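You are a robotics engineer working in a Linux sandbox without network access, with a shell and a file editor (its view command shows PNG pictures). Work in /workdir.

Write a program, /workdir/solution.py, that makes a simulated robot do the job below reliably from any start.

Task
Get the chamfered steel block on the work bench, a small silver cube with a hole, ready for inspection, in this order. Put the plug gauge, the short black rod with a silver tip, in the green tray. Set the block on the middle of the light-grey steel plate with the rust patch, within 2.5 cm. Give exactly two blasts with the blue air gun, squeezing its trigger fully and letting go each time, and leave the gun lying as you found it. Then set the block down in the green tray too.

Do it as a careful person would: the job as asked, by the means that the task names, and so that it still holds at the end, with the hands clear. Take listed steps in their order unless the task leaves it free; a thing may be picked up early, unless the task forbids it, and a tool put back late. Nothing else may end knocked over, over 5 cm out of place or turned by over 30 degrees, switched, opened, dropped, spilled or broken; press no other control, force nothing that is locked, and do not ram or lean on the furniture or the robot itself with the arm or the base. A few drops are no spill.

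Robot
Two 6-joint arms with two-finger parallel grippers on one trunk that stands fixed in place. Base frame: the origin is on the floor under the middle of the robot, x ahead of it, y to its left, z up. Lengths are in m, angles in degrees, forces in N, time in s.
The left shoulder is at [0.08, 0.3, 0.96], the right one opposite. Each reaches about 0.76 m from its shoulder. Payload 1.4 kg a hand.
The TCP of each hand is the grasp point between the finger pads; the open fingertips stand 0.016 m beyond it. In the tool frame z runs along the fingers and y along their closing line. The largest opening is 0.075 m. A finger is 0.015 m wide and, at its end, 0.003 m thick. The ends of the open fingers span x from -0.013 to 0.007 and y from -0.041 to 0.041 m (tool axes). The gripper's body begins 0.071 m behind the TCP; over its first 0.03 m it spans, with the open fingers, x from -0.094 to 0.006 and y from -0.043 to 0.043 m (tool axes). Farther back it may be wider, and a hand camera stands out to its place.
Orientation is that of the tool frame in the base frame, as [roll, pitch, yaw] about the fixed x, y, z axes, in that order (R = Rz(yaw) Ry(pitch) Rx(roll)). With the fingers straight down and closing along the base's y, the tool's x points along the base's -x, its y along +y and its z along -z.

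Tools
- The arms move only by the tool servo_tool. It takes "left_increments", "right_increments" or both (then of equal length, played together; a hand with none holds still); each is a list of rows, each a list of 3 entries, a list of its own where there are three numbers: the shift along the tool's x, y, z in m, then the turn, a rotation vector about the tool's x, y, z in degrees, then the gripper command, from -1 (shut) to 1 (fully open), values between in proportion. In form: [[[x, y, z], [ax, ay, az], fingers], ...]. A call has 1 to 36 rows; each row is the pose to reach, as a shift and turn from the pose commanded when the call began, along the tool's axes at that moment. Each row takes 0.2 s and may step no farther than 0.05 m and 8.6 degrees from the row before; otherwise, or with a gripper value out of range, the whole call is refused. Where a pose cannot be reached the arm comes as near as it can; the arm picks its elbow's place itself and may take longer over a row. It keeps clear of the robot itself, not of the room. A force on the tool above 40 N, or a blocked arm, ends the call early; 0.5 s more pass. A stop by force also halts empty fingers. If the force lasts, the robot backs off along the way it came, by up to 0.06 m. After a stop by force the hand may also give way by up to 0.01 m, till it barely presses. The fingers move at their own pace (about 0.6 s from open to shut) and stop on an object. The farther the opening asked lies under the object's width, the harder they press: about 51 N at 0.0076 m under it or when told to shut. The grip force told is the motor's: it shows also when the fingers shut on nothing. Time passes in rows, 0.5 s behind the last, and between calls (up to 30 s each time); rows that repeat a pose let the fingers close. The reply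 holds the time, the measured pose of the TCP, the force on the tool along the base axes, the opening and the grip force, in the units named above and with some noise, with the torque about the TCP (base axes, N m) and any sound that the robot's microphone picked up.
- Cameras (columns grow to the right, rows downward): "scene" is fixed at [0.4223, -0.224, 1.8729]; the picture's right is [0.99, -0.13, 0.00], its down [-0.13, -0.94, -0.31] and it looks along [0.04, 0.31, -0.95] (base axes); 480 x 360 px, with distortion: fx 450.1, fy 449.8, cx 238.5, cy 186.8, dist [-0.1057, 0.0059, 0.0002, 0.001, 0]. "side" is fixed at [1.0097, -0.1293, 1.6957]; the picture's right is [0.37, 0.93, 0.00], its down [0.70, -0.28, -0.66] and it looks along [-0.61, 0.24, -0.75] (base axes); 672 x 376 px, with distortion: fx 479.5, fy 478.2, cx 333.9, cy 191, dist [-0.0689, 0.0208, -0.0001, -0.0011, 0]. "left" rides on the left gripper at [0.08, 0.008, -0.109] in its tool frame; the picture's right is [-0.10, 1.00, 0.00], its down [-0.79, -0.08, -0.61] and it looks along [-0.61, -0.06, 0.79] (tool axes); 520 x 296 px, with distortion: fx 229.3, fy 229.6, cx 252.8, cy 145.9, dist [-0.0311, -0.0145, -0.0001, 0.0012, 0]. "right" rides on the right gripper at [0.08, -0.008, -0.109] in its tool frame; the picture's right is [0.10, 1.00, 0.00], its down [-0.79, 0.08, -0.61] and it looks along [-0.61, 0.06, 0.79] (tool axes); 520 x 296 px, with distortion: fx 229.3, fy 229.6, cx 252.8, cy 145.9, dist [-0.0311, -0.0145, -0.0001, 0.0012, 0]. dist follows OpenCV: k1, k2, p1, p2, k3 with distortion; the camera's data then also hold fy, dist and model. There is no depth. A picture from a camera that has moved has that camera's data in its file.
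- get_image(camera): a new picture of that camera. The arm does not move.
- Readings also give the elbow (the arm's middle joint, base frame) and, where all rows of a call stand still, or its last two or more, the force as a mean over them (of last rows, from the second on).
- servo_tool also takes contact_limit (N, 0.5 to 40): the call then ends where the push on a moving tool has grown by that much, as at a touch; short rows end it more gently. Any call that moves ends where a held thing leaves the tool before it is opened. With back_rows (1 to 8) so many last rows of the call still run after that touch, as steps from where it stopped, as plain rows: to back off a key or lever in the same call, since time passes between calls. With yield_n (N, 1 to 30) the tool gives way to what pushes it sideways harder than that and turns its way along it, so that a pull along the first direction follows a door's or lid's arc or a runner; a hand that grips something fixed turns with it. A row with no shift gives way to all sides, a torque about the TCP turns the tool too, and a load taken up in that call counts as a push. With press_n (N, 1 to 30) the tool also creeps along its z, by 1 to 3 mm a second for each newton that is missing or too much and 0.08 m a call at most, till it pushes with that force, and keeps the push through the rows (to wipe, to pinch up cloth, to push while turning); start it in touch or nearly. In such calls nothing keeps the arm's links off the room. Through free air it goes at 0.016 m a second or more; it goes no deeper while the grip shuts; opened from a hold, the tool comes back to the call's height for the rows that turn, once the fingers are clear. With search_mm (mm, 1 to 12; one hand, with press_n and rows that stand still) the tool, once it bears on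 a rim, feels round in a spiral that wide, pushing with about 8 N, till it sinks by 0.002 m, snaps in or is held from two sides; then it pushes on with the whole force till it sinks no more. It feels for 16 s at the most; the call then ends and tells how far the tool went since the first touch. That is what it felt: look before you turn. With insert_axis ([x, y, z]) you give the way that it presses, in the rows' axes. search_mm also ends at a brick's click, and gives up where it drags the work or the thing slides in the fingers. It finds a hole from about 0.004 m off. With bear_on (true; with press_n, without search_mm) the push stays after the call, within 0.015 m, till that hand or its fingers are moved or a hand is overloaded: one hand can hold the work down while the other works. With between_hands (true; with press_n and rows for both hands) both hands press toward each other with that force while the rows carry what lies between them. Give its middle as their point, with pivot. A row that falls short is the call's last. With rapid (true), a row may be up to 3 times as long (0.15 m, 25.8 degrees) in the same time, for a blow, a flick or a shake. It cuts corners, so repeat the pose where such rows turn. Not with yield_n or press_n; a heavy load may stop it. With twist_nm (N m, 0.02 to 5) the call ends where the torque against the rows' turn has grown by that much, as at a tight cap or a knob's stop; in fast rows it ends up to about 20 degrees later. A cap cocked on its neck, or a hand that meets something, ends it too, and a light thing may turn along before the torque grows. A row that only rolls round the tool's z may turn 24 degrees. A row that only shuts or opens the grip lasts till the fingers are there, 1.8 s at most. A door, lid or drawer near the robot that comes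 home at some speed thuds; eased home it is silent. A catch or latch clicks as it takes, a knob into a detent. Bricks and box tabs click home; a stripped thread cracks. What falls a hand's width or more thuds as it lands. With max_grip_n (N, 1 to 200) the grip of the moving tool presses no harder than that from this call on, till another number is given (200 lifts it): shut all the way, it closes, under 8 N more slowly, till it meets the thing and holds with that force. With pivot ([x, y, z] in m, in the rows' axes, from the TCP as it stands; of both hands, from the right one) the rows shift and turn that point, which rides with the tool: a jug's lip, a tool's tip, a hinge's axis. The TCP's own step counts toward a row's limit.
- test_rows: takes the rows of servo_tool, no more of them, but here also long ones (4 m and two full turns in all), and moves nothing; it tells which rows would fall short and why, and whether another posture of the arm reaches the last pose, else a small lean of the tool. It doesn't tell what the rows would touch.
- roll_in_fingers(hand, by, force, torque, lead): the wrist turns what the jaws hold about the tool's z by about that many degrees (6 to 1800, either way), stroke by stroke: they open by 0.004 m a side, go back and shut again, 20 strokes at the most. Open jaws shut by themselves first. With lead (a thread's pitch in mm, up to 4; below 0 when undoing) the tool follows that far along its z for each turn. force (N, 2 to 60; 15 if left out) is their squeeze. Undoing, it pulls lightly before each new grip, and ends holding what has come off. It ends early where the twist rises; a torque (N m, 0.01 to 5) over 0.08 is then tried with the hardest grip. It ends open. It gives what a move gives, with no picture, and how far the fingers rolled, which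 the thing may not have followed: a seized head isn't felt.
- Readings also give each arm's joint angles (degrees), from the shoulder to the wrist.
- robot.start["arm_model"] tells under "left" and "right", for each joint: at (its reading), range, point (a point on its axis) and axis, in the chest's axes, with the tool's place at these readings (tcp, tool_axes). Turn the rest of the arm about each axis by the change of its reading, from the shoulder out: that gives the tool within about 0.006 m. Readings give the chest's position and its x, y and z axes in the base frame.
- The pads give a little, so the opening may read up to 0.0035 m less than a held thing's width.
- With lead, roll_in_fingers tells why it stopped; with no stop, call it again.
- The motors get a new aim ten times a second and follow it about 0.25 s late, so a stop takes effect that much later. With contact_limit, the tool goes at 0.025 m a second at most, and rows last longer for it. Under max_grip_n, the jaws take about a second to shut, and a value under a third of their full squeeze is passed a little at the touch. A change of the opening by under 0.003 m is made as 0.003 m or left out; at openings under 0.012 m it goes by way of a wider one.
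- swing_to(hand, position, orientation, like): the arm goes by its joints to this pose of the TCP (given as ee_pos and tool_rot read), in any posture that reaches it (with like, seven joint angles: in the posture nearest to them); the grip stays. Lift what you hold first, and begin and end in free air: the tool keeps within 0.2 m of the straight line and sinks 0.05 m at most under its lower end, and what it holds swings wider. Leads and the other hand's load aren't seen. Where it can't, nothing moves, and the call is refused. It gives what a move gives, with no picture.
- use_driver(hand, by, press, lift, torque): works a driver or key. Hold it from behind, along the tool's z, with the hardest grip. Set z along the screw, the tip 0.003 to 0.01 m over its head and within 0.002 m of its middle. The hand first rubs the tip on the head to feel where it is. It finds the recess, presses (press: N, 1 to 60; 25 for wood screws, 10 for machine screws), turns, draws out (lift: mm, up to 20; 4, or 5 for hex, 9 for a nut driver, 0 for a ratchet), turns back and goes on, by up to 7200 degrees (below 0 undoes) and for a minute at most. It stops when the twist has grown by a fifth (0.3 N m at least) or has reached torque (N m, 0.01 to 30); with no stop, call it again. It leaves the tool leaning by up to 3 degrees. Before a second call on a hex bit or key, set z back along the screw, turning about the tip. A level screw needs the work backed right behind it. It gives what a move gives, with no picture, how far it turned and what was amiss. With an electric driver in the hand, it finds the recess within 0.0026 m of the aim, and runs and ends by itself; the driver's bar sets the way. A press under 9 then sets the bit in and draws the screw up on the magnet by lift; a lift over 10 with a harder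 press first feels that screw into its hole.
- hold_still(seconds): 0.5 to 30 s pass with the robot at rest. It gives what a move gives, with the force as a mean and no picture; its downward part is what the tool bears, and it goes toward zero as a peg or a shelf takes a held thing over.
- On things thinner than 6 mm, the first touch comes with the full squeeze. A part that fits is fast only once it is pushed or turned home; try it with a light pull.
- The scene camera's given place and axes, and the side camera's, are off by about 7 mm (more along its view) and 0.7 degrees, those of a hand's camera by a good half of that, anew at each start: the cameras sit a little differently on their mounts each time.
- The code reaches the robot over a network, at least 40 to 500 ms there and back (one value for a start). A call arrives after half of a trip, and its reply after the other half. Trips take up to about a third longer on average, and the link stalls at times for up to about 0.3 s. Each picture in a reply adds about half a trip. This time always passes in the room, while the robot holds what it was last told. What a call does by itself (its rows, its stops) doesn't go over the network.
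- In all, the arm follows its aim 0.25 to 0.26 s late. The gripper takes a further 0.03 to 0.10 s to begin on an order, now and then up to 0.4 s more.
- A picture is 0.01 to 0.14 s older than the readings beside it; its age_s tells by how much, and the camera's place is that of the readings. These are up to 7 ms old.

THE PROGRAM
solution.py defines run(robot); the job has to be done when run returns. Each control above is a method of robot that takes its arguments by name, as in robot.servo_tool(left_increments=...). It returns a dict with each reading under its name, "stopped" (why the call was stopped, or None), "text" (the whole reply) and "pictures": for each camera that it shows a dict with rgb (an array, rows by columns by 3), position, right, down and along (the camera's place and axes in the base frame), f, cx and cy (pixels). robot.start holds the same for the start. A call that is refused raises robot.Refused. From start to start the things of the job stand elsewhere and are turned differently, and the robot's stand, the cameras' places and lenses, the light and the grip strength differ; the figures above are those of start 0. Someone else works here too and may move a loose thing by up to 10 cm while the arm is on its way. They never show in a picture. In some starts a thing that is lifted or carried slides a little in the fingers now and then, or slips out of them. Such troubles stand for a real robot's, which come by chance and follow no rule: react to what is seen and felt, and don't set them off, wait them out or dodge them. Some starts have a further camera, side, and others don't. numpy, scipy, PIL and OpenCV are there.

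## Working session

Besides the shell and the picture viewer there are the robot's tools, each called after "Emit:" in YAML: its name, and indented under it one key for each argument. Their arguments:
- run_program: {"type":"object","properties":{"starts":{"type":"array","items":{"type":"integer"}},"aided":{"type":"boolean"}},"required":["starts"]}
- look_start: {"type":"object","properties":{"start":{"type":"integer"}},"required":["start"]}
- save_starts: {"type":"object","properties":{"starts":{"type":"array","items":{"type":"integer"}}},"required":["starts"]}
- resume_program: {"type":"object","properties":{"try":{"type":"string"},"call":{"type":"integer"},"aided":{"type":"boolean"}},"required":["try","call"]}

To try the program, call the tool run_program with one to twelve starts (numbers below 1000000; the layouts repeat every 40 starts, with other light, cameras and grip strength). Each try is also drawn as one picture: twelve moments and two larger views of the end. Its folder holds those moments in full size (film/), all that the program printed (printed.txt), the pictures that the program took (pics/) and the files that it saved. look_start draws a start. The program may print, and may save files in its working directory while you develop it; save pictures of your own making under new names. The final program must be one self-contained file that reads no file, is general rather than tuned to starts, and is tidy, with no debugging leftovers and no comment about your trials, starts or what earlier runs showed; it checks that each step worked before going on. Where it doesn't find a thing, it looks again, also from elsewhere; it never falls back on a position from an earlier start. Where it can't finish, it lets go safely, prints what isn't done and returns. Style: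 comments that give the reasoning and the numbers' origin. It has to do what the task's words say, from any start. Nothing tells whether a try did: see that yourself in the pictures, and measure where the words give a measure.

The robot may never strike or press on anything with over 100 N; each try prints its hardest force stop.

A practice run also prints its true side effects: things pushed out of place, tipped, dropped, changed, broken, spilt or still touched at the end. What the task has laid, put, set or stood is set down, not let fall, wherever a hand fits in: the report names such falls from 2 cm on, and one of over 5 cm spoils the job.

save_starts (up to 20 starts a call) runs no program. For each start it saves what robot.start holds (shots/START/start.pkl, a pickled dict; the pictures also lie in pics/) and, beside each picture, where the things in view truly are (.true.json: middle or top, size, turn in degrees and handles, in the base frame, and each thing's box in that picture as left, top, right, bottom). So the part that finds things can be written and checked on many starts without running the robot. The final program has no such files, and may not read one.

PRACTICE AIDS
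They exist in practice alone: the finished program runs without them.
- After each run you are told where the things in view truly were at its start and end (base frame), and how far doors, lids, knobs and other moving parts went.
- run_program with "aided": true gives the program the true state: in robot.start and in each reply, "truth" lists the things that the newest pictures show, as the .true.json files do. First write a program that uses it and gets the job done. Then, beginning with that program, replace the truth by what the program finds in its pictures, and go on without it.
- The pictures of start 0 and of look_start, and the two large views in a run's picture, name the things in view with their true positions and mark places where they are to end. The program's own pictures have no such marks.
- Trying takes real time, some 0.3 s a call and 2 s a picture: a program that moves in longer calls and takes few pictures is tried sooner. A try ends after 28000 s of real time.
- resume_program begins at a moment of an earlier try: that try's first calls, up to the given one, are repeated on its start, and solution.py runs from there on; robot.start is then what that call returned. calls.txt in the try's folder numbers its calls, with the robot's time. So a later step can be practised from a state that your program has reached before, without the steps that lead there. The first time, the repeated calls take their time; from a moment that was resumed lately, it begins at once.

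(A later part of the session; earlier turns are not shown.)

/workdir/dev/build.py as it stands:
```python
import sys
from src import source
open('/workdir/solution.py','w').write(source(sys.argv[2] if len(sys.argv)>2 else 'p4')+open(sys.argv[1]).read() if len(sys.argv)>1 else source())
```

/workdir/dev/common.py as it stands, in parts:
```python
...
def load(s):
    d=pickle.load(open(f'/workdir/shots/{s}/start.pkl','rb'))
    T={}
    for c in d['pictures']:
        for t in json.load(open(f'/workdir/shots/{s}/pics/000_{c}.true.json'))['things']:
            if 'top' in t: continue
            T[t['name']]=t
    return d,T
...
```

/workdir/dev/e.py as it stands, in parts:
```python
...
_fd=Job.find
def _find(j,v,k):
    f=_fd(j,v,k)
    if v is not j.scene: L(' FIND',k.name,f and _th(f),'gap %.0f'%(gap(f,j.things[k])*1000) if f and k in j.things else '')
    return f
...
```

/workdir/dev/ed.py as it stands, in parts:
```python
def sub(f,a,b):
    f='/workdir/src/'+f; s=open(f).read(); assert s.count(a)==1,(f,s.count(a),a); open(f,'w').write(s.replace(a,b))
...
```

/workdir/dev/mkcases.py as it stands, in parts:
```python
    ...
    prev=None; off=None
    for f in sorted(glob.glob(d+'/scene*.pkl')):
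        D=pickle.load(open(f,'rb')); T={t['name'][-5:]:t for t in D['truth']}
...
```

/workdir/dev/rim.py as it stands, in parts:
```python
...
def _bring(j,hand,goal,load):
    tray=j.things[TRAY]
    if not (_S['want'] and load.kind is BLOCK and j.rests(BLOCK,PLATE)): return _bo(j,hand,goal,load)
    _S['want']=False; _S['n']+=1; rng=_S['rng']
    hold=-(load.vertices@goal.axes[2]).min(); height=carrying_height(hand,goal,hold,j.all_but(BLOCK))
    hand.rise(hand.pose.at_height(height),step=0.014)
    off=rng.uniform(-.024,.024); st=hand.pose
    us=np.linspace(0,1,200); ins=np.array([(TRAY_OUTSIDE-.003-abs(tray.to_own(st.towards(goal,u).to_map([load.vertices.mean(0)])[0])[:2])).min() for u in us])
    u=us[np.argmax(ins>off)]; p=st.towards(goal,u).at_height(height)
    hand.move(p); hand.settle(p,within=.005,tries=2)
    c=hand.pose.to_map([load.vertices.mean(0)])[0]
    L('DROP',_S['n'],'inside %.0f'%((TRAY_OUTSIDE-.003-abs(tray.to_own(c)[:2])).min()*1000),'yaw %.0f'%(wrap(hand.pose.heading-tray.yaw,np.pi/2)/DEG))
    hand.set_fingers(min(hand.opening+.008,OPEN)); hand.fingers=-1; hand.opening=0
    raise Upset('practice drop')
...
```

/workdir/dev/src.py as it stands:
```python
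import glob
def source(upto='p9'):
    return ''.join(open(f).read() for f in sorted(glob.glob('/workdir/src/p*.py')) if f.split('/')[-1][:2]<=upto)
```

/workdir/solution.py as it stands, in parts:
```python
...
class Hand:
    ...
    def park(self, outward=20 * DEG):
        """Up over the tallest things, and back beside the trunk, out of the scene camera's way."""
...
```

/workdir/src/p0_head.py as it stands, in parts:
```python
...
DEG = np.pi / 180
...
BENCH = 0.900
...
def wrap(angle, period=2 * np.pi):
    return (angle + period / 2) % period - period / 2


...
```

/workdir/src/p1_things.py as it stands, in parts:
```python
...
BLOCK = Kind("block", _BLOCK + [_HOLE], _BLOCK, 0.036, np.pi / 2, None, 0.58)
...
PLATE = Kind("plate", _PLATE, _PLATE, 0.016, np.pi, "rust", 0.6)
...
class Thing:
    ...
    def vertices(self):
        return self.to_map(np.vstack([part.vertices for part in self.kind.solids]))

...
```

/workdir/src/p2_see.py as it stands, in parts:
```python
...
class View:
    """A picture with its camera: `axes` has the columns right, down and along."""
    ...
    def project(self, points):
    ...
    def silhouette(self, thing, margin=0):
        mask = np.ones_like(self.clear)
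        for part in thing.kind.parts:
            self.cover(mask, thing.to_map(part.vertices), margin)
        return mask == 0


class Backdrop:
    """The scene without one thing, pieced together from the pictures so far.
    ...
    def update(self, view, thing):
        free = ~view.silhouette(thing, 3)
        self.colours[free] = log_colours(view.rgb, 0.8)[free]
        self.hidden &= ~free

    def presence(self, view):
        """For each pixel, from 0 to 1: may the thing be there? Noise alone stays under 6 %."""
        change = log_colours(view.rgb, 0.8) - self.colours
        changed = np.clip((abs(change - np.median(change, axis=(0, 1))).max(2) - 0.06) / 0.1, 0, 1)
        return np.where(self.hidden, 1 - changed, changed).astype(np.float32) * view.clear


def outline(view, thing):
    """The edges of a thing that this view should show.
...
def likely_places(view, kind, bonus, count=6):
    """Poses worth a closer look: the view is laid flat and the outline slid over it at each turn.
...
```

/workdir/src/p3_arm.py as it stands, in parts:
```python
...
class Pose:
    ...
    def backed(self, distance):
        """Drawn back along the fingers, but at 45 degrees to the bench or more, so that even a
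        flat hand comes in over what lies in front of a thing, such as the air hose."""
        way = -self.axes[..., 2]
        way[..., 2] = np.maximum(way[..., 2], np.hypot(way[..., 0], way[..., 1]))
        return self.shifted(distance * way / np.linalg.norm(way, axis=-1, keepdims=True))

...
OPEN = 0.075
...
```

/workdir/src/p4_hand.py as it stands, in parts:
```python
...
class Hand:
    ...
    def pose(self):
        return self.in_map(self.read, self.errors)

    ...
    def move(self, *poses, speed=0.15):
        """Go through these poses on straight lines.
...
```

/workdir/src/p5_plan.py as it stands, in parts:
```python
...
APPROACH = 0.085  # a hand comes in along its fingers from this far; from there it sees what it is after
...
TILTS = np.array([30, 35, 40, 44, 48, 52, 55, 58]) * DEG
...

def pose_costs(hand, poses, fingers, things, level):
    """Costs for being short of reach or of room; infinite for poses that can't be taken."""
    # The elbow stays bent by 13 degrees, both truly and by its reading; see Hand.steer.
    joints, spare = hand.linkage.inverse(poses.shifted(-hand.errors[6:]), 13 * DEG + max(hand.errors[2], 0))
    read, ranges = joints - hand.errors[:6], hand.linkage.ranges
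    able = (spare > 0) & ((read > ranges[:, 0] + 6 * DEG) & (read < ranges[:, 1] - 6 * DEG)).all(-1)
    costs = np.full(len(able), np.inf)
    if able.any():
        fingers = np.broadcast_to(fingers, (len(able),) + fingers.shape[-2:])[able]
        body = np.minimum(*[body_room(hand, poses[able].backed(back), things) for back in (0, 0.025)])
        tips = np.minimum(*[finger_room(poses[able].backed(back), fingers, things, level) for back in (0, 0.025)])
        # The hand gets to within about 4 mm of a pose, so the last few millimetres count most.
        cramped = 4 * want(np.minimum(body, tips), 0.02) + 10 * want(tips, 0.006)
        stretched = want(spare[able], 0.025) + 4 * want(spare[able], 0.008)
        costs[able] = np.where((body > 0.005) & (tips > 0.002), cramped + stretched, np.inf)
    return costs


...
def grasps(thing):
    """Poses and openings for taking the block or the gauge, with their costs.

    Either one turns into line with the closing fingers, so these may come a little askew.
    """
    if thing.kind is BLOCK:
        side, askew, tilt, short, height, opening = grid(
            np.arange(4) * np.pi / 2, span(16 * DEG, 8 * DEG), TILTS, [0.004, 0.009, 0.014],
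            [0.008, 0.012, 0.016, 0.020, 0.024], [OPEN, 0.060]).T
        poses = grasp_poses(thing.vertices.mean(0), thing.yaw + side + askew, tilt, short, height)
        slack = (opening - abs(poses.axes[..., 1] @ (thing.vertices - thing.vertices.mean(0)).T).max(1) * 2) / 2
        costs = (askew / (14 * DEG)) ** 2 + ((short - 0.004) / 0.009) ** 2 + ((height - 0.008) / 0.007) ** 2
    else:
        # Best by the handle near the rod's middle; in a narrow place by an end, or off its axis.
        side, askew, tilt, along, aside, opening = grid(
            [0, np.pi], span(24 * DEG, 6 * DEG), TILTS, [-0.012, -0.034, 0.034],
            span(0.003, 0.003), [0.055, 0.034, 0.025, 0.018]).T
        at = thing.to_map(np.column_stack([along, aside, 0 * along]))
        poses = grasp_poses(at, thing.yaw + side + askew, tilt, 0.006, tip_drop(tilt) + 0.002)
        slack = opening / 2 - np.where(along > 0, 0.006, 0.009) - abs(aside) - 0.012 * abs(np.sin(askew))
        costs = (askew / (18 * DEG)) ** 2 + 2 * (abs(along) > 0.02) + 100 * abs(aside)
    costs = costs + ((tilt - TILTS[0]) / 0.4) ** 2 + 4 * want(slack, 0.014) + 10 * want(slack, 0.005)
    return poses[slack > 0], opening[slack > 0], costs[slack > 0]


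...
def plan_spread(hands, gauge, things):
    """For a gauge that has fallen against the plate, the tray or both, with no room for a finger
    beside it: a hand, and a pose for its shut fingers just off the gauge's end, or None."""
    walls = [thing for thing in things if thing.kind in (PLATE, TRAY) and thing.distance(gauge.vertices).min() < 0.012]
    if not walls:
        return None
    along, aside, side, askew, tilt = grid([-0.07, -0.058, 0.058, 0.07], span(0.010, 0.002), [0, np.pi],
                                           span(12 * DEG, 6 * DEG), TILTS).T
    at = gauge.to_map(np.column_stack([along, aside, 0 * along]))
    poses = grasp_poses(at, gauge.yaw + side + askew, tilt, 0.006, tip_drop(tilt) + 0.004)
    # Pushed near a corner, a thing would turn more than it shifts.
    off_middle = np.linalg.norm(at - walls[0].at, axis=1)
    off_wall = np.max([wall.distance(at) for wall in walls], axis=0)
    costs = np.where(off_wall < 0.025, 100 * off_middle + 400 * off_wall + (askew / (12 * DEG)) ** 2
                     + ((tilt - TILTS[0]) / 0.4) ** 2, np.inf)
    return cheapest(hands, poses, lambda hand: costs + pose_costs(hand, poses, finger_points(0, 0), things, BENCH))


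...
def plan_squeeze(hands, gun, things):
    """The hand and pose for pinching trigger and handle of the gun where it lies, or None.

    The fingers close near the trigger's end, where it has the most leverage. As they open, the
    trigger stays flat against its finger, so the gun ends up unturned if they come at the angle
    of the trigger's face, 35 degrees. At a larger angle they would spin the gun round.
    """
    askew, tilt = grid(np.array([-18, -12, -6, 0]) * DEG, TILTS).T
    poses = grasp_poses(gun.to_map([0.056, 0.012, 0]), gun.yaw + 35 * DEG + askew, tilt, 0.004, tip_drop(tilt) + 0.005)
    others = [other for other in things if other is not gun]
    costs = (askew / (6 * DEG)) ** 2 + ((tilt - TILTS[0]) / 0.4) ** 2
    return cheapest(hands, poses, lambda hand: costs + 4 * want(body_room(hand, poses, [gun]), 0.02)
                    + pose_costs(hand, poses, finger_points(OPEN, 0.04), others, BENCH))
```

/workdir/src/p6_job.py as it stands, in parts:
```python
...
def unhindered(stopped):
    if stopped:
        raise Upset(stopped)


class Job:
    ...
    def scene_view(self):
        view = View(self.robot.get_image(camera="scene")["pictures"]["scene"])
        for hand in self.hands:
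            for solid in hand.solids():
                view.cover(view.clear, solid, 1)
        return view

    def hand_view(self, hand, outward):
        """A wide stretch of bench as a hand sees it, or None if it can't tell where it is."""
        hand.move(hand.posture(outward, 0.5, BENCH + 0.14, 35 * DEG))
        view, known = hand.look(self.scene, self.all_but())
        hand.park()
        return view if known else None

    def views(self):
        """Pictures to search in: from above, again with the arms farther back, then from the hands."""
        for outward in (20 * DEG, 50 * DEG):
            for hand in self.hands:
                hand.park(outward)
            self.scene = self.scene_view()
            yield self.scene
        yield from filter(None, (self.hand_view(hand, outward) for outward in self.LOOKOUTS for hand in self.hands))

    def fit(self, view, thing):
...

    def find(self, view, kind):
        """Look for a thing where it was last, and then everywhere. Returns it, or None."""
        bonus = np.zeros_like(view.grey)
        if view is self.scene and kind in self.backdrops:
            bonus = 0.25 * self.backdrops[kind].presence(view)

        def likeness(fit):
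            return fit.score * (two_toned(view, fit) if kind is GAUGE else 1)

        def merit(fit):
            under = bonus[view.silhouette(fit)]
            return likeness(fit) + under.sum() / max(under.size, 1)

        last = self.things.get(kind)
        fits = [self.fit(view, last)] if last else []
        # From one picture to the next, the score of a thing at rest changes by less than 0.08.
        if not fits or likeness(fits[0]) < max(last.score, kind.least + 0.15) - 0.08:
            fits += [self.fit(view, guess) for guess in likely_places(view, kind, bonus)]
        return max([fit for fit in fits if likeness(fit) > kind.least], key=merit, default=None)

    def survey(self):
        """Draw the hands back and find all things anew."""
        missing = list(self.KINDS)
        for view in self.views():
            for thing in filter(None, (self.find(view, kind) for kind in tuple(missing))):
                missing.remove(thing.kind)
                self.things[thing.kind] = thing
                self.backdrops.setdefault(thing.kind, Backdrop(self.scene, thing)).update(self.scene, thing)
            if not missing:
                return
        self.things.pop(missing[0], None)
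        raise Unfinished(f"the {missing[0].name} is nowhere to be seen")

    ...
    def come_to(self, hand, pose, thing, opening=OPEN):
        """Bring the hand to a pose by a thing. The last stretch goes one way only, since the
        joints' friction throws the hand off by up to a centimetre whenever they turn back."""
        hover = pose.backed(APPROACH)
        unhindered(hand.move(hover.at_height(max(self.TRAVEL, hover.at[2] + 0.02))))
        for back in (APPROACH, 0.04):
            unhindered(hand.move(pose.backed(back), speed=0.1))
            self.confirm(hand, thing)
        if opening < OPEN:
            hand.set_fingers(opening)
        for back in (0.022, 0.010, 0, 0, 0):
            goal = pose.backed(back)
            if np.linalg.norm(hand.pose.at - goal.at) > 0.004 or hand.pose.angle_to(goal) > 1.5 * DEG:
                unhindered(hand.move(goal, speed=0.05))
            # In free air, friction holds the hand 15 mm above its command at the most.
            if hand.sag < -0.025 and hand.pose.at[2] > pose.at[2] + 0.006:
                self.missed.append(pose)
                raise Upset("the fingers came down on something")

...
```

```bash
cd /workdir/runs/037_start1; grep -n "SPREAD" log.txt; awk '/SPREAD left/{c++} c==1' log.txt | head -40 | cut -c1-170
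```

```text
57:SPREAD left tilt 40 at [64. -8. 21.]
97:SPREAD left tilt 40 at [64. -7. 21.]
127:SPREAD None
SPREAD left tilt 40 at [64. -8. 21.]
  move l t132.3 at [ 521.9   72.2 1029.8] tilt 39.3 lead [ 5. -2. -4.] op 74.6  err [-5.1  1.5 -0.2] 0.8
  move l t133.8 at [532.   68.7 988.4] tilt 40.4 lead [-1.  0. -7.] op 74.6  err [ 5.  -2.   2.6] 0.6
 look True [-2.   0.3 -1.5] [ 2.  2. -4.]
 fit plug gauge [-1. -1.  0.] 2 s0.55
  move l t137.6 at [551.6  66.2 944.3] tilt 39.0 lead [ 4. -0.  0.] op 74.6  err [-4.   0.4 -7.1] 1.3
 look True [-0.7  0.  -0.2] [ 2.  2. -4.]
 fit plug gauge [-1.  0.  0.] 0 s0.61
   jl [-0.5  0.2  0.  -0.7  1.6 -0.3] bend 52 rows 1 dt 2.4 F [-2.  3.  0.] 
 fingers 0 l t142.8 at [555.3  76.  945. ] tilt 39.6 lead [ -1. -10.  -1.] op 2.6  50.8 
   jl [-0.5  1.7 -0.5 -3.5  3.2 -0.8] bend 49 rows 2 dt 1.4 F [-4.  3.  4.] 
  move l t144.2 at [558.2  74.2 944.1] tilt 38.8 lead [  8. -20.  -8.] op 2.6  err [-8.7 10.2  6.5] 2.5
   jl [-0.3  3.  -0.2 -3.   3.1 -0.5] bend 46 rows 3 dt 1.5 F [-5.  3.  6.] 
  move l t145.7 at [577.5  58.8 943.3] tilt 42.0 lead [  5. -16. -22.] op 2.6  err [ 3.  -3.9 14.9] 2.2
   jl [-0.1  3.8  1.7 -2.5  2.6  0. ] bend 42 rows 3 dt 1.5 F [-11.   4.   9.] 
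  move l t147.2 at [588.4  53.6 942.6] tilt 43.0 lead [ -3.  -8. -43.] op 2.6  err [ 7.5 -8.  21.8] 3.3
!! put the fingers came down on something
 fingers 0.024599999999999997 l t149.8 at [590.7  48.1 921.9] tilt 41.8 lead [ -6.  -3. -23.] op 24.7  0.2 
  move l t151.4 at [586.5  47.9 947.4] tilt 39.9 lead [-1. -3. -4.] op 24.7  err [ -4.2  -0.2 -19.5] 2.0
  move l t152.7 at [588.5  46.7 955.3] tilt 40.8 lead [ 1. -1.  8.] op 24.7  err [ -2.1  -1.4 -11.7] 1.1
  move l t153.7 at [589.8  46.7 964.4] tilt 41.9 lead [ 2.  0. 10.] op 24.7  err [-0.9 -1.5 -2.6] 0.3
 fingers 0.075 l t156.4 at [589.7  46.5 966.5] tilt 42.2 lead [2. 0. 8.] op 74.9  0.0 
  move l t160.7 at [ 345.4  401.9 1057.8] tilt 15.3 lead [-1.  1.  1.] op 74.9  err [ 3.6 -0.6  7.8] 0.4
TRUTH gauge [519.  71. 908.] 177.0 tilt 30 |  tray [624. 174. 914.] -3.0 tilt 0 | plate [510.   0. 908.] -90.0 tilt 0
  move l t165.7 at [ 250.9  529.2 1051.2] tilt 15.4 lead [ 1.  1. -1.] op 74.9  err [-1.9 -0.5  1.2] 0.5
  move r t167.9 at [ 253.4 -526.2 1055. ] tilt 15.4 lead [ 1. -2. -1.] op 74.9  err [0.6 3.7 5. ] 0.5
TRUTH gauge [519.  71. 908.] 177.0 tilt 30 |  tray [624. 174. 914.] -3.0 tilt 0 | plate [510.   0. 908.] -90.0 tilt 0
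  move l t174.9 at [ 483.1   36.9 1043.8] tilt 35.1 lead [ 1. -1. -4.] op 74.9  err [-0.8  1.9  3.8] 0.7
 look True [2.  0.6 1.7] [ 2.  2. -4.]
  move l t181.1 at [ 341.2  401.8 1045.2] tilt 15.5 lead [2. 0. 0.] op 74.9  err [-0.6 -0.7 -4.8] 0.7
 FIND plug gauge None 
  move r t187.8 at [ 484.   -40.5 1044.1] tilt 35.5 lead [ 0.  3. -5.] op 74.9  err [ 0.1 -5.3  4.1] 0.6
 look True [ 0.2 -0.3 -0.3] [ 3.  0. -3.]
  move r t193.8 at [ 342.3 -396.  1045.9] tilt 14.4 lead [ 0. -3. -1.] op 74.9  err [ 0.4  6.7 -4.1] 0.6
 FIND plug gauge plug gauge [520.  49. 900.] 1 s0.85 gap 21
SURVEY plate [510. -20. 900.] 0 s0.92 | tray [624. 153. 900.] 177 s0.83 | air gun [ 499. -215.  900.] 352 s0.78 | plug gauge [520.  49. 900.] 1 s0.85 | block [ 674. -113.
 ERR [[-0.3, 0.2, -0.9, -3.7, 0.2, 1.9, -18.7, -16.5, -0.0], [-0.9, -1.3, -0.3, -0.5, -0.6, -0.2, -11.3, -14.4, -8.9]]
PLAN plug gauge tray None
 ERR [[-0.3, 0.2, -0.9, -3.7, 0.2, 1.9, -18.7, -16.5, -0.0], [-0.9, -1.3, -0.3, -0.5, -0.6, -0.2, -11.3, -14.4, -8.9]]
PLAN plug gauge plate None
```

```bash
cd /workdir/dev; cat > /tmp/e1.py <<'EOF'
from ed import *
sub('p6_job.py','''        for back in (APPROACH, 0.04):
            unhindered(hand.move(pose.backed(back), speed=0.1))
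''','''        # Fingers that have yet to be narrowed for a place low on the bench stay over the tray's rim.
        for back in (APPROACH, 0.055 if opening < OPEN and pose.at[2] < BENCH + 0.03 else 0.04):
            unhindered(hand.move(pose.backed(back), speed=0.1))
''')
sub('p5_plan.py','''    costs = np.where(off_wall < 0.025, 100 * off_middle + 400 * off_wall + (askew / (12 * DEG)) ** 2
                     + ((tilt - TILTS[0]) / 0.4) ** 2, np.inf)
''','''    costs = 100 * off_middle + 400 * np.maximum(off_wall, 0.010) + (askew / (12 * DEG)) ** 2 + flatness(tilt)
    costs[off_wall > 0.025] = np.inf  # beyond the fingers' stroke
''')
sub('p5_plan.py','''def pose_costs(hand''','''def flatness(tilt):
    """Cost of a flat hand, which sees less and holds less well than a steep one."""
    return ((tilt - TILTS[0]) / 0.4) ** 2


def pose_costs(hand''')
sub('p5_plan.py',"costs = costs + ((tilt - TILTS[0]) / 0.4) ** 2 + 4","costs = costs + flatness(tilt) + 4")
sub('p5_plan.py',"costs = (askew / (6 * DEG)) ** 2 + ((tilt - TILTS[0]) / 0.4) ** 2","costs = (askew / (6 * DEG)) ** 2 + flatness(tilt)")
EOF
cat ed.py; cp -r ../src src_bak4; PYTHONPATH=. python3 /tmp/e1.py; ls ../runs/036*/ | head -40; ls -d ../runs/036*; grep -h -E "^(DROP|TRUTH|SURVEY)" ../runs/036*/log.txt | head -12 | cut -c1-250; cat t_case.py
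```

```text
def sub(f,a,b):
    f='/workdir/src/'+f; s=open(f).read(); assert s.count(a)==1,(f,s.count(a),a); open(f,'w').write(s.replace(a,b))
def cut(f,a,b,new=''):
    f='/workdir/src/'+f; s=open(f).read(); i=s.index(a); j=s.index(b,i); open(f,'w').write(s[:i]+new+s[j:])
../runs/036_start0/:
calls.txt
film
film.png
log.txt
pics
printed.txt
scene01.pkl
scene02.pkl
scene03.pkl
scene04.pkl
scene05.pkl
solution.py

../runs/036_start13/:
calls.txt
film
film.png
log.txt
pics
printed.txt
scene01.pkl
scene02.pkl
scene03.pkl
scene04.pkl
scene05.pkl
scene06.pkl
scene07.pkl
scene08.pkl
solution.py

../runs/036_start2/:
calls.txt
film
film.png
log.txt
pics
printed.txt
scene01.pkl
scene02.pkl
../runs/036_start0
../runs/036_start13
../runs/036_start2
../runs/036_start26
../runs/036_start6
../runs/036_start9
TRUTH [{'centre': [0.614, -0.118, 0.918], 'size': [0.042, 0.042, 0.036], 'yaw': -118.0, 'tilt': 0, 'foot_top_z': [0.9, 0.936]}]
SURVEY plate [498.  -0. 900.] 0 s0.89 | tray [548. 175. 900.] -0 s0.85 | air gun [ 490. -198.  900.] 354 s0.77 | plug gauge [498.  -1. 916.] -1 s0.90 | block [ 604. -120.  900.] 62 s0.86
TRUTH [{'centre': [0.614, -0.118, 0.918], 'size': [0.042, 0.042, 0.036], 'yaw': -118.0, 'tilt': 0, 'foot_top_z': [0.9, 0.936]}]
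SURVEY plate [498.  -0. 900.] 0 s0.89 | tray [548. 175. 900.] -0 s0.85 | air gun [ 489. -198.  900.] 354 s0.77 | plug gauge [595. 136. 904.] -7 s0.94 | block [ 604. -120.  900.] 62 s0.86
TRUTH [{'centre': [0.511, 0.004, 0.934], 'size': [0.042, 0.042, 0.036], 'yaw': -126.0, 'tilt': 0, 'foot_top_z': [0.916, 0.952]}]
SURVEY plate [498.  -0. 900.] 0 s0.89 | tray [548. 176. 900.] -0 s0.85 | air gun [ 490. -198.  900.] 354 s0.77 | plug gauge [595. 136. 904.] -7 s0.93 | block [499.   3. 916.] 55 s0.81
DROP 1 inside -6 yaw -27
TRUTH [{'centre': [0.506, 0.128, 0.925], 'size': [0.042, 0.042, 0.036], 'yaw': -49.0, 'tilt': 90, 'foot_top_z': [0.904, 0.946]}]
TRUTH [{'centre': [0.506, 0.128, 0.925], 'size': [0.042, 0.042, 0.036], 'yaw': -49.0, 'tilt': 90, 'foot_top_z': [0.904, 0.946]}]
TRUTH [{'centre': [0.611, -0.121, 0.918], 'size': [0.042, 0.042, 0.036], 'yaw': -59.0, 'tilt': 0, 'foot_top_z': [0.9, 0.936]}]
SURVEY plate [501.   8. 900.] -0 s0.91 | tray [544. 211. 900.] 0 s0.79 | air gun [ 488. -189.  900.] 357 s0.73 | plug gauge [502.   9. 916.] -2 s0.92 | block [ 601. -113.  900.] 32 s0.86
TRUTH [{'centre': [0.611, -0.121, 0.918], 'size': [0.042, 0.042, 0.036], 'yaw': -59.0, 'tilt': 0, 'foot_top_z': [0.9, 0.936]}]
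"""t_case.py run picture x y z yaw kind : score of a thing near a place in a scene picture"""
import sys,json,glob
from src import source
exec(source('p9'))
from PIL import Image
def pic(f):
    p=json.load(open(f[:-4]+'.json')); p['rgb']=np.array(Image.open(f).convert('RGB')); return p
ims=[]
for a in sys.argv[1:]:
    run,n,x,y,z,yaw,k=a.split(','); k=globals()[k]
    f=sorted(glob.glob(f'/workdir/runs/{run}/pics/*_scene.png'))[int(n)]; v=View(pic(f))
    t=refine(v,Thing(k,np.array([x,y,z],float)/1000,float(yaw)*DEG)); print(f[-13:],(t.at*1000).round(),round(t.yaw/DEG),round(t.score,2),k is GAUGE and round(two_toned(v,t),2),[(round(gap(c,t)*1000),round(wrap(c.yaw-t.yaw)/DEG)) for c in likely_places(v,k,0*v.grey)])
    K=5; cc=v.project(t.at); M=np.array([[K,0,170-K*cc[0]],[0,K,120-K*cc[1]]])
    im=cv2.warpAffine(v.rgb,M,(340,240),flags=cv2.INTER_CUBIC)[...,::-1].copy(); raw=im.copy()
    for look,pts,_ in outline(v,t):
        for q in v.project(pts)@M[:,:2].T+M[:,2]: cv2.circle(im,np.round(q).astype(int),1,(0,0,255))
    ims.append(np.vstack([raw,im]))
cv2.imwrite('o.png',np.hstack(ims))
```

```bash
cd /workdir/dev; cat > t_side.py <<'EOF'
"""replay the saved survey pictures of the rim-drop runs through the block search"""
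import sys,glob,pickle
from multiprocessing import Pool
from src import source
exec(source('p9'))
def one(d):
    j=Job.__new__(Job); j.things={}; j.backdrops={}; o=[]; shown=[]
    for f in sorted(glob.glob(d+'/scene*.pkl')):
        p=pickle.load(open(f,'rb')); v=j.scene=View(p['pic']); tb=[t for t in p['truth'] if t['name'].endswith('block')]
        tp=[t for t in p['truth'] if t['name'].endswith('plate')][0]
        for k in Job.KINDS:
            t=j.find(v,k)
            if k is PLATE: off=t.at[:2]-tp['centre'][:2]
            if k is BLOCK and tb and p['drop'] and (tb[0]['tilt']>5):
                c=np.array(tb[0]['centre']); c[:2]+=off
                bonus=0.25*j.backdrops[k].presence(v)
                fits=[j.fit(v,g) for g in likely_places(v,k,bonus)]
                desc=lambda f:f"s{f.score:.2f} p{4*bonus[v.silhouette(f)].mean():.2f} e{np.linalg.norm(f.vertices.mean(0)[:2]-c[:2])*1000:.0f} y{wrap(f.yaw-tb[0]['yaw']*DEG,np.pi/2)/DEG:.0f} l{np.arccos(f.lean[2,2])/DEG:.0f}"
                fits.sort(key=lambda f:-(f.score+bonus[v.silhouette(f)].mean()))
                o.append(f"{d[-8:]} {f[-6:-4]} tilt {tb[0]['tilt']} z{c[2]*1000:.0f} found {t and desc(t)} | "+' ; '.join(desc(f) for f in fits[:3]))
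                shown.append((v,c,fits[0]))
            if t:
                j.things[k]=t; j.backdrops.setdefault(k,Backdrop(v,t)).update(v,t)
    ims=[]
    for v,c,t in shown:
        K=4; cc=v.project(c); M=np.array([[K,0,90-K*cc[0]],[0,K,90-K*cc[1]]])
        im=cv2.warpAffine(v.rgb,M,(180,180),flags=cv2.INTER_CUBIC)[...,::-1].copy(); raw=im.copy()
        for look,pts,_ in outline(v,t):
            for q in v.project(pts)@M[:,:2].T+M[:,2]: cv2.circle(im,np.round(q).astype(int),1,(0,0,255))
        ims.append(np.vstack([raw,im]))
    return o,ims
R=Pool(2).map(one,sorted(sum((glob.glob(f'/workdir/runs/{a}*') for a in sys.argv[1:]),[])))
print('\n'.join(sum((r[0] for r in R),[]))); ims=sum((r[1] for r in R),[])
while len(ims)%7: ims.append(0*ims[0])
cv2.imwrite('o.png',np.vstack([np.hstack(ims[i:i+7]) for i in range(0,len(ims),7)]))
EOF
time python3 t_side.py 036
```

```text
6_start0 04 tilt 90 z925 found None | s0.47 p0.93 e4 y41 l0 ; s0.32 p0.94 e16 y41 l0 ; s0.29 p0.90 e413 y-26 l0
6_start0 05 tilt 90 z925 found None | s0.47 p0.93 e4 y41 l0 ; s0.31 p0.95 e16 y43 l0 ; s0.32 p0.89 e445 y-5 l0
_start13 04 tilt 32 z935 found s0.82 p0.94 e3 y-6 l25 | s0.82 p0.94 e3 y-6 l25 ; s0.68 p0.89 e1 y-12 l37 ; s0.35 p0.51 e55 y35 l0
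_start13 07 tilt 90 z921 found None | s0.51 p0.93 e1 y1 l0 ; s0.28 p0.78 e26 y3 l24 ; s0.24 p0.88 e8 y-34 l42
_start13 08 tilt 90 z921 found None | s0.52 p0.93 e1 y1 l0 ; s0.35 p0.41 e46 y-2 l0 ; s0.37 p0.27 e673 y2 l0
6_start2 05 tilt 56 z931 found s0.61 p0.76 e21 y-15 l37 | s0.61 p0.76 e21 y-15 l37 ; s0.37 p0.65 e448 y-7 l0 ; s0.25 p0.91 e22 y34 l33
6_start2 06 tilt 56 z931 found s0.61 p0.75 e21 y-16 l37 | s0.61 p0.75 e21 y-16 l37 ; s0.43 p0.79 e425 y10 l0 ; s0.35 p0.79 e402 y18 l0
6_start2 07 tilt 90 z925 found s0.67 p0.93 e4 y0 l0 | s0.67 p0.93 e4 y0 l0 ; s0.30 p0.71 e33 y-33 l0 ; s0.28 p0.68 e74 y29 l27
6_start2 08 tilt 90 z937 found s0.65 p0.88 e2 y-4 l0 | s0.65 p0.88 e2 y-4 l0 ; s0.32 p0.80 e31 y41 l0 ; s0.40 p0.44 e612 y-4 l0
6_start2 09 tilt 90 z937 found s0.65 p0.92 e1 y0 l0 | s0.65 p0.92 e1 y0 l0 ; s0.35 p0.58 e615 y23 l0 ; s0.32 p0.60 e28 y42 l0
6_start2 10 tilt 29 z928 found None | s0.45 p0.93 e4 y-1 l39 ; s0.40 p0.74 e20 y-8 l0 ; s0.33 p0.64 e469 y-30 l0
6_start2 11 tilt 29 z928 found None | s0.45 p0.92 e4 y-2 l39 ; s0.38 p0.96 e433 y15 l0 ; s0.40 p0.78 e17 y-3 l0
6_start2 12 tilt 29 z928 found None | s0.46 p0.94 e4 y-1 l39 ; s0.39 p0.76 e20 y-8 l0 ; s0.30 p0.81 e33 y-20 l14
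6_start2 15 tilt 90 z925 found None | s0.34 p0.77 e42 y-29 l0 ; s0.34 p0.75 e399 y-29 l0 ; s0.30 p0.68 e389 y32 l0
6_start2 16 tilt 90 z925 found None | s0.49 p0.97 e10 y-25 l30 ; s0.32 p0.80 e41 y-38 l0 ; s0.25 p0.94 e397 y1 l0
_start26 05 tilt 57 z927 found s0.66 p0.81 e4 y-0 l24 | s0.66 p0.81 e4 y-0 l24 ; s0.60 p0.85 e0 y0 l39 ; s0.42 p0.00 e311 y-2 l0
_start26 06 tilt 61 z927 found s0.59 p0.80 e0 y1 l39 | s0.59 p0.80 e0 y1 l39 ; s0.48 p0.77 e7 y-8 l18 ; s0.34 p0.46 e522 y-37 l0
_start26 07 tilt 90 z925 found s0.74 p0.91 e3 y-0 l0 | s0.74 p0.91 e3 y-0 l0 ; s0.41 p0.27 e420 y-11 l0 ; s0.31 p0.55 e33 y34 l0
_start26 08 tilt 90 z937 found s0.75 p0.93 e1 y-2 l0 | s0.75 p0.93 e1 y-2 l0 ; s0.50 p0.72 e612 y-38 l0 ; s0.46 p0.53 e27 y38 l0
_start26 09 tilt 90 z937 found s0.74 p0.93 e1 y-2 l0 | s0.74 p0.93 e1 y-2 l0 ; s0.47 p0.48 e27 y35 l0 ; s0.42 p0.61 e572 y5 l0
_start26 10 tilt 154 z925 found s0.72 p0.81 e1 y-1 l27 | s0.72 p0.81 e1 y-1 l27 ; s0.40 p0.52 e532 y-4 l0 ; s0.34 p0.64 e10 y14 l30
_start26 11 tilt 180 z922 found s0.89 p0.98 e2 y0 l0 | s0.89 p0.98 e2 y0 l0 ; s0.47 p0.70 e458 y37 l0 ; s0.39 p0.70 e401 y-37 l0
_start26 12 tilt 180 z934 found s0.90 p0.96 e1 y0 l0 | s0.90 p0.96 e1 y0 l0 ; s0.48 p0.52 e30 y40 l0 ; s0.46 p0.58 e589 y-19 l0
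_start26 13 tilt 90 z925 found None | s0.40 p0.93 e1 y1 l0 ; s0.40 p0.92 e1 y0 l0 ; s0.40 p0.92 e1 y0 l0
_start26 14 tilt 90 z925 found None | s0.43 p0.94 e1 y1 l0 ; s0.43 p0.92 e1 y-0 l0 ; s0.36 p0.73 e26 y8 l0
6_start9 12 tilt 27 z932 found s0.76 p0.90 e9 y3 l0 | s0.76 p0.90 e9 y3 l0 ; s0.35 p0.85 e9 y-6 l39 ; s0.31 p0.63 e26 y43 l39
6_start9 13 tilt 27 z932 found None | s0.42 p0.72 e19 y5 l41 ; s0.21 p0.67 e16 y4 l0 ; s0.19 p0.50 e31 y-9 l0
6_start9 14 tilt 27 z932 found None | s0.44 p0.73 e17 y5 l39 ; s0.35 p0.41 e29 y20 l0 ; s0.21 p0.83 e294 y40 l0
6_start9 17 tilt 90 z925 found s0.72 p0.95 e1 y1 l0 | s0.72 p0.95 e1 y1 l0 ; s0.26 p0.88 e27 y29 l0 ; s0.22 p0.69 e21 y2 l0
real	1m10.859s
user	2m8.822s
sys	0m0.459s
```

View /workdir/dev/o.png

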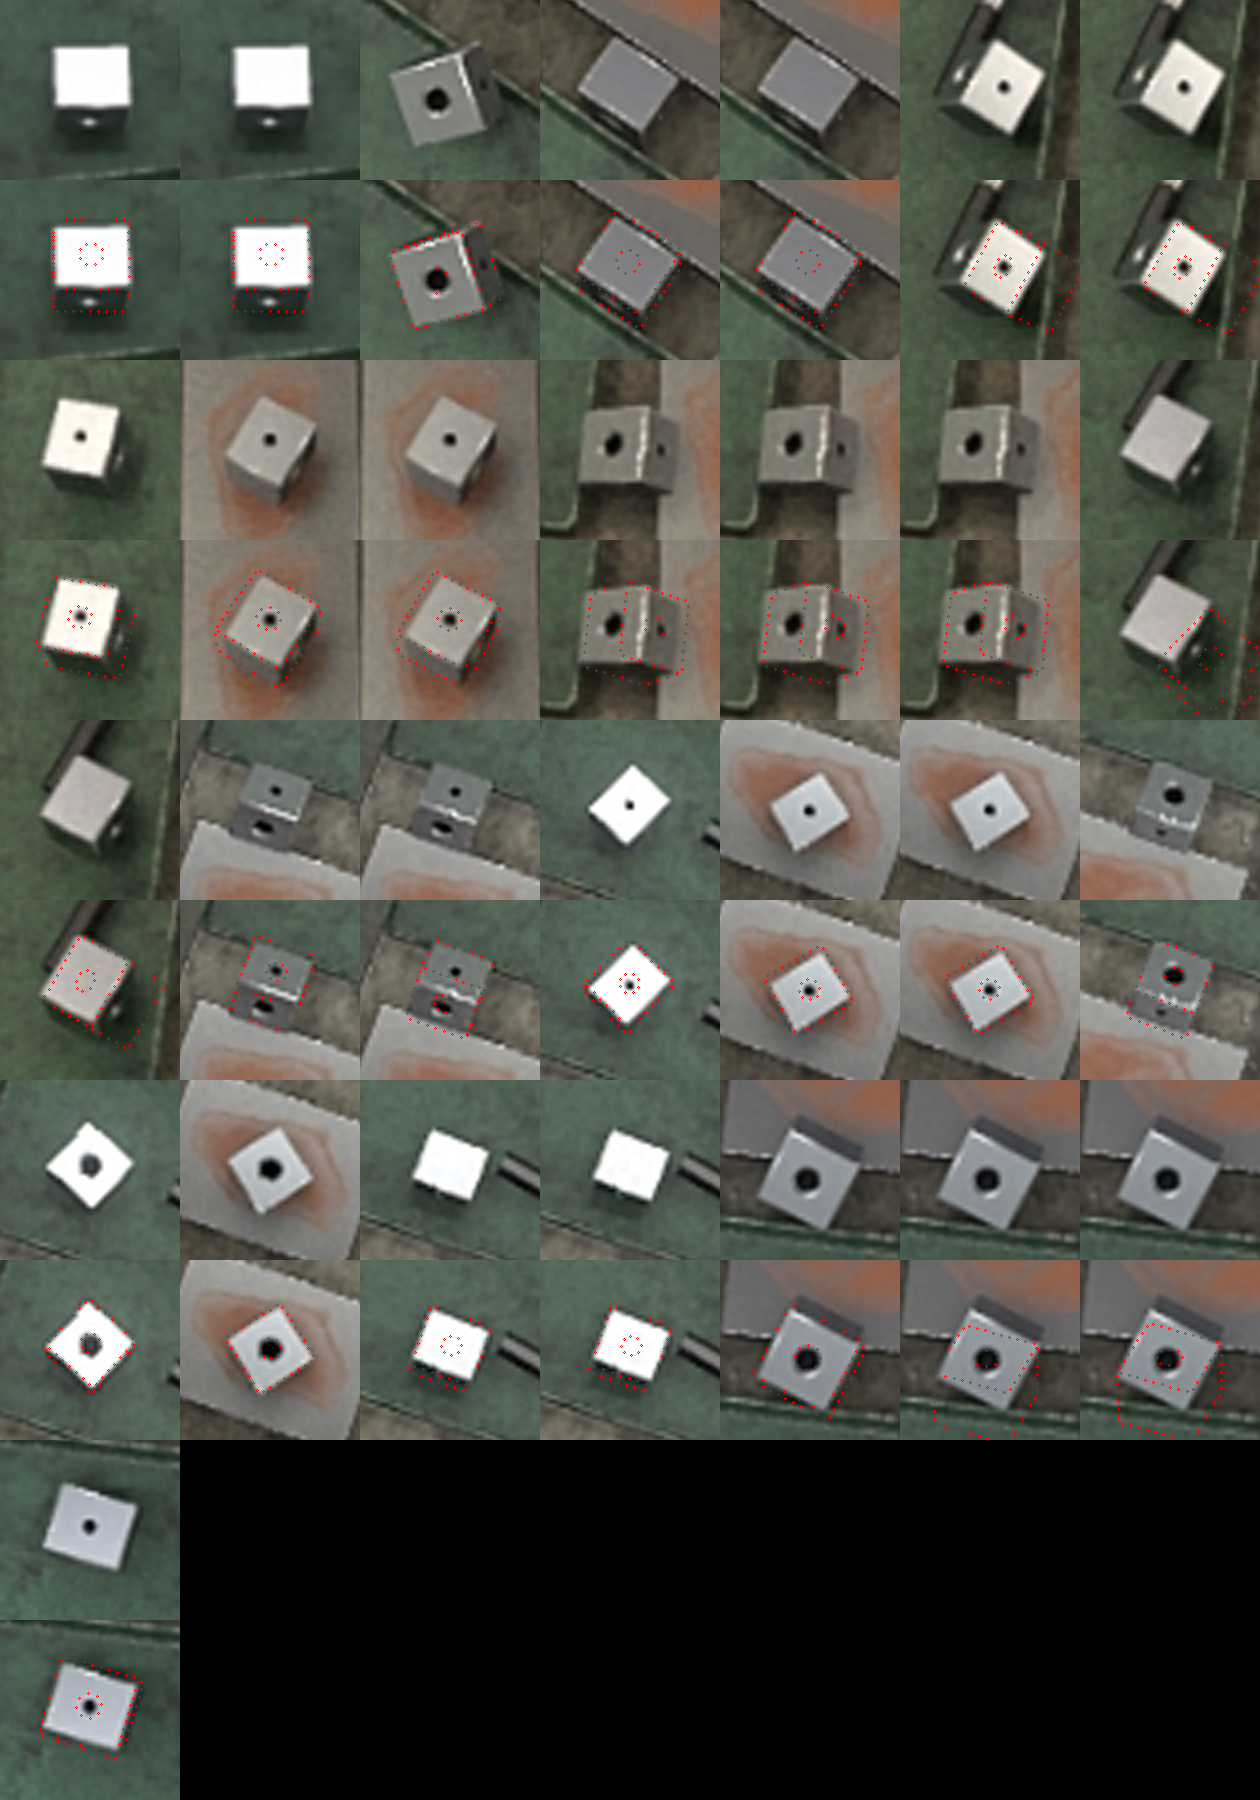

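```bash
cd /workdir/dev; cat > /tmp/e2.py <<'EOF'
from ed import *
sub('p6_job.py','''    def views(self):
        """Pictures to search in: from above, again with the arms farther back, then from the hands."""
        for outward in (20 * DEG, 50 * DEG):
            for hand in self.hands:
                hand.park(outward)
            self.scene = self.scene_view()
            yield self.scene
        yield from filter(None, (self.hand_view(hand, outward) for outward in self.LOOKOUTS for hand in self.hands))
''','''    def searches(self):
        """Ways to find a thing: from above, again with the arms farther back, then from the hands."""
        for outward in (20 * DEG, 50 * DEG):
            for hand in self.hands:
                hand.park(outward)
            self.scene = self.scene_view()
            yield partial(self.find, self.scene)
        for view in filter(None, (self.hand_view(hand, outward) for outward in self.LOOKOUTS for hand in self.hands)):
            yield partial(self.find, view)
        self.scene = self.scene_view()
        yield partial(self.find, self.scene, lenient=True)
''')
sub('p6_job.py','''    def find(self, view, kind):
        """Look for a thing where it was last, and then everywhere. Returns it, or None."""
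''','''    def find(self, view, kind, lenient=False):
        """Look for a thing where it was last, and then everywhere. Returns it, or None.

        A lenient search also takes a poor outline where the picture has changed: a block that has
        fallen on its side shows no hole, and scores only 0.4 to 0.5.
        """
''')
sub('p6_job.py','''        return max([fit for fit in fits if likeness(fit) > kind.least], key=merit, default=None)
''','''        fits = [fit for fit in fits if (merit if lenient else likeness)(fit) > kind.least]
        return max(fits, key=merit, default=None)
''')
sub('p6_job.py','''        for view in self.views():
            for thing in filter(None, (self.find(view, kind) for kind in tuple(missing))):
''','''        for search in self.searches():
            for thing in filter(None, map(search, tuple(missing))):
''')
EOF
PYTHONPATH=. python3 /tmp/e2.py
python3 - <<'EOF'
s=open('/workdir/dev/log.py').read()
s=s.replace('''def _find(j,v,k):
    f=_fd(j,v,k)
    if v is not j.scene:''','''def _find(j,v,k,**kw):
    f=_fd(j,v,k,**kw)
    if v is not j.scene or kw:''')
open('/workdir/dev/log.py','w').write(s)
s=open('/workdir/dev/rim.py').read()
s=s.replace("off=rng.uniform(-.024,.024)","off=rng.uniform(-.016,.004)").replace('DROPS=4','DROPS=2')
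open('/workdir/dev/rim.py','w').write(s)
EOF
cat log.py rim.py > e.py; python3 build.py e.py p9; python3 -c "import ast;ast.parse(open('/workdir/solution.py').read())"
```

```text
(no output)
```

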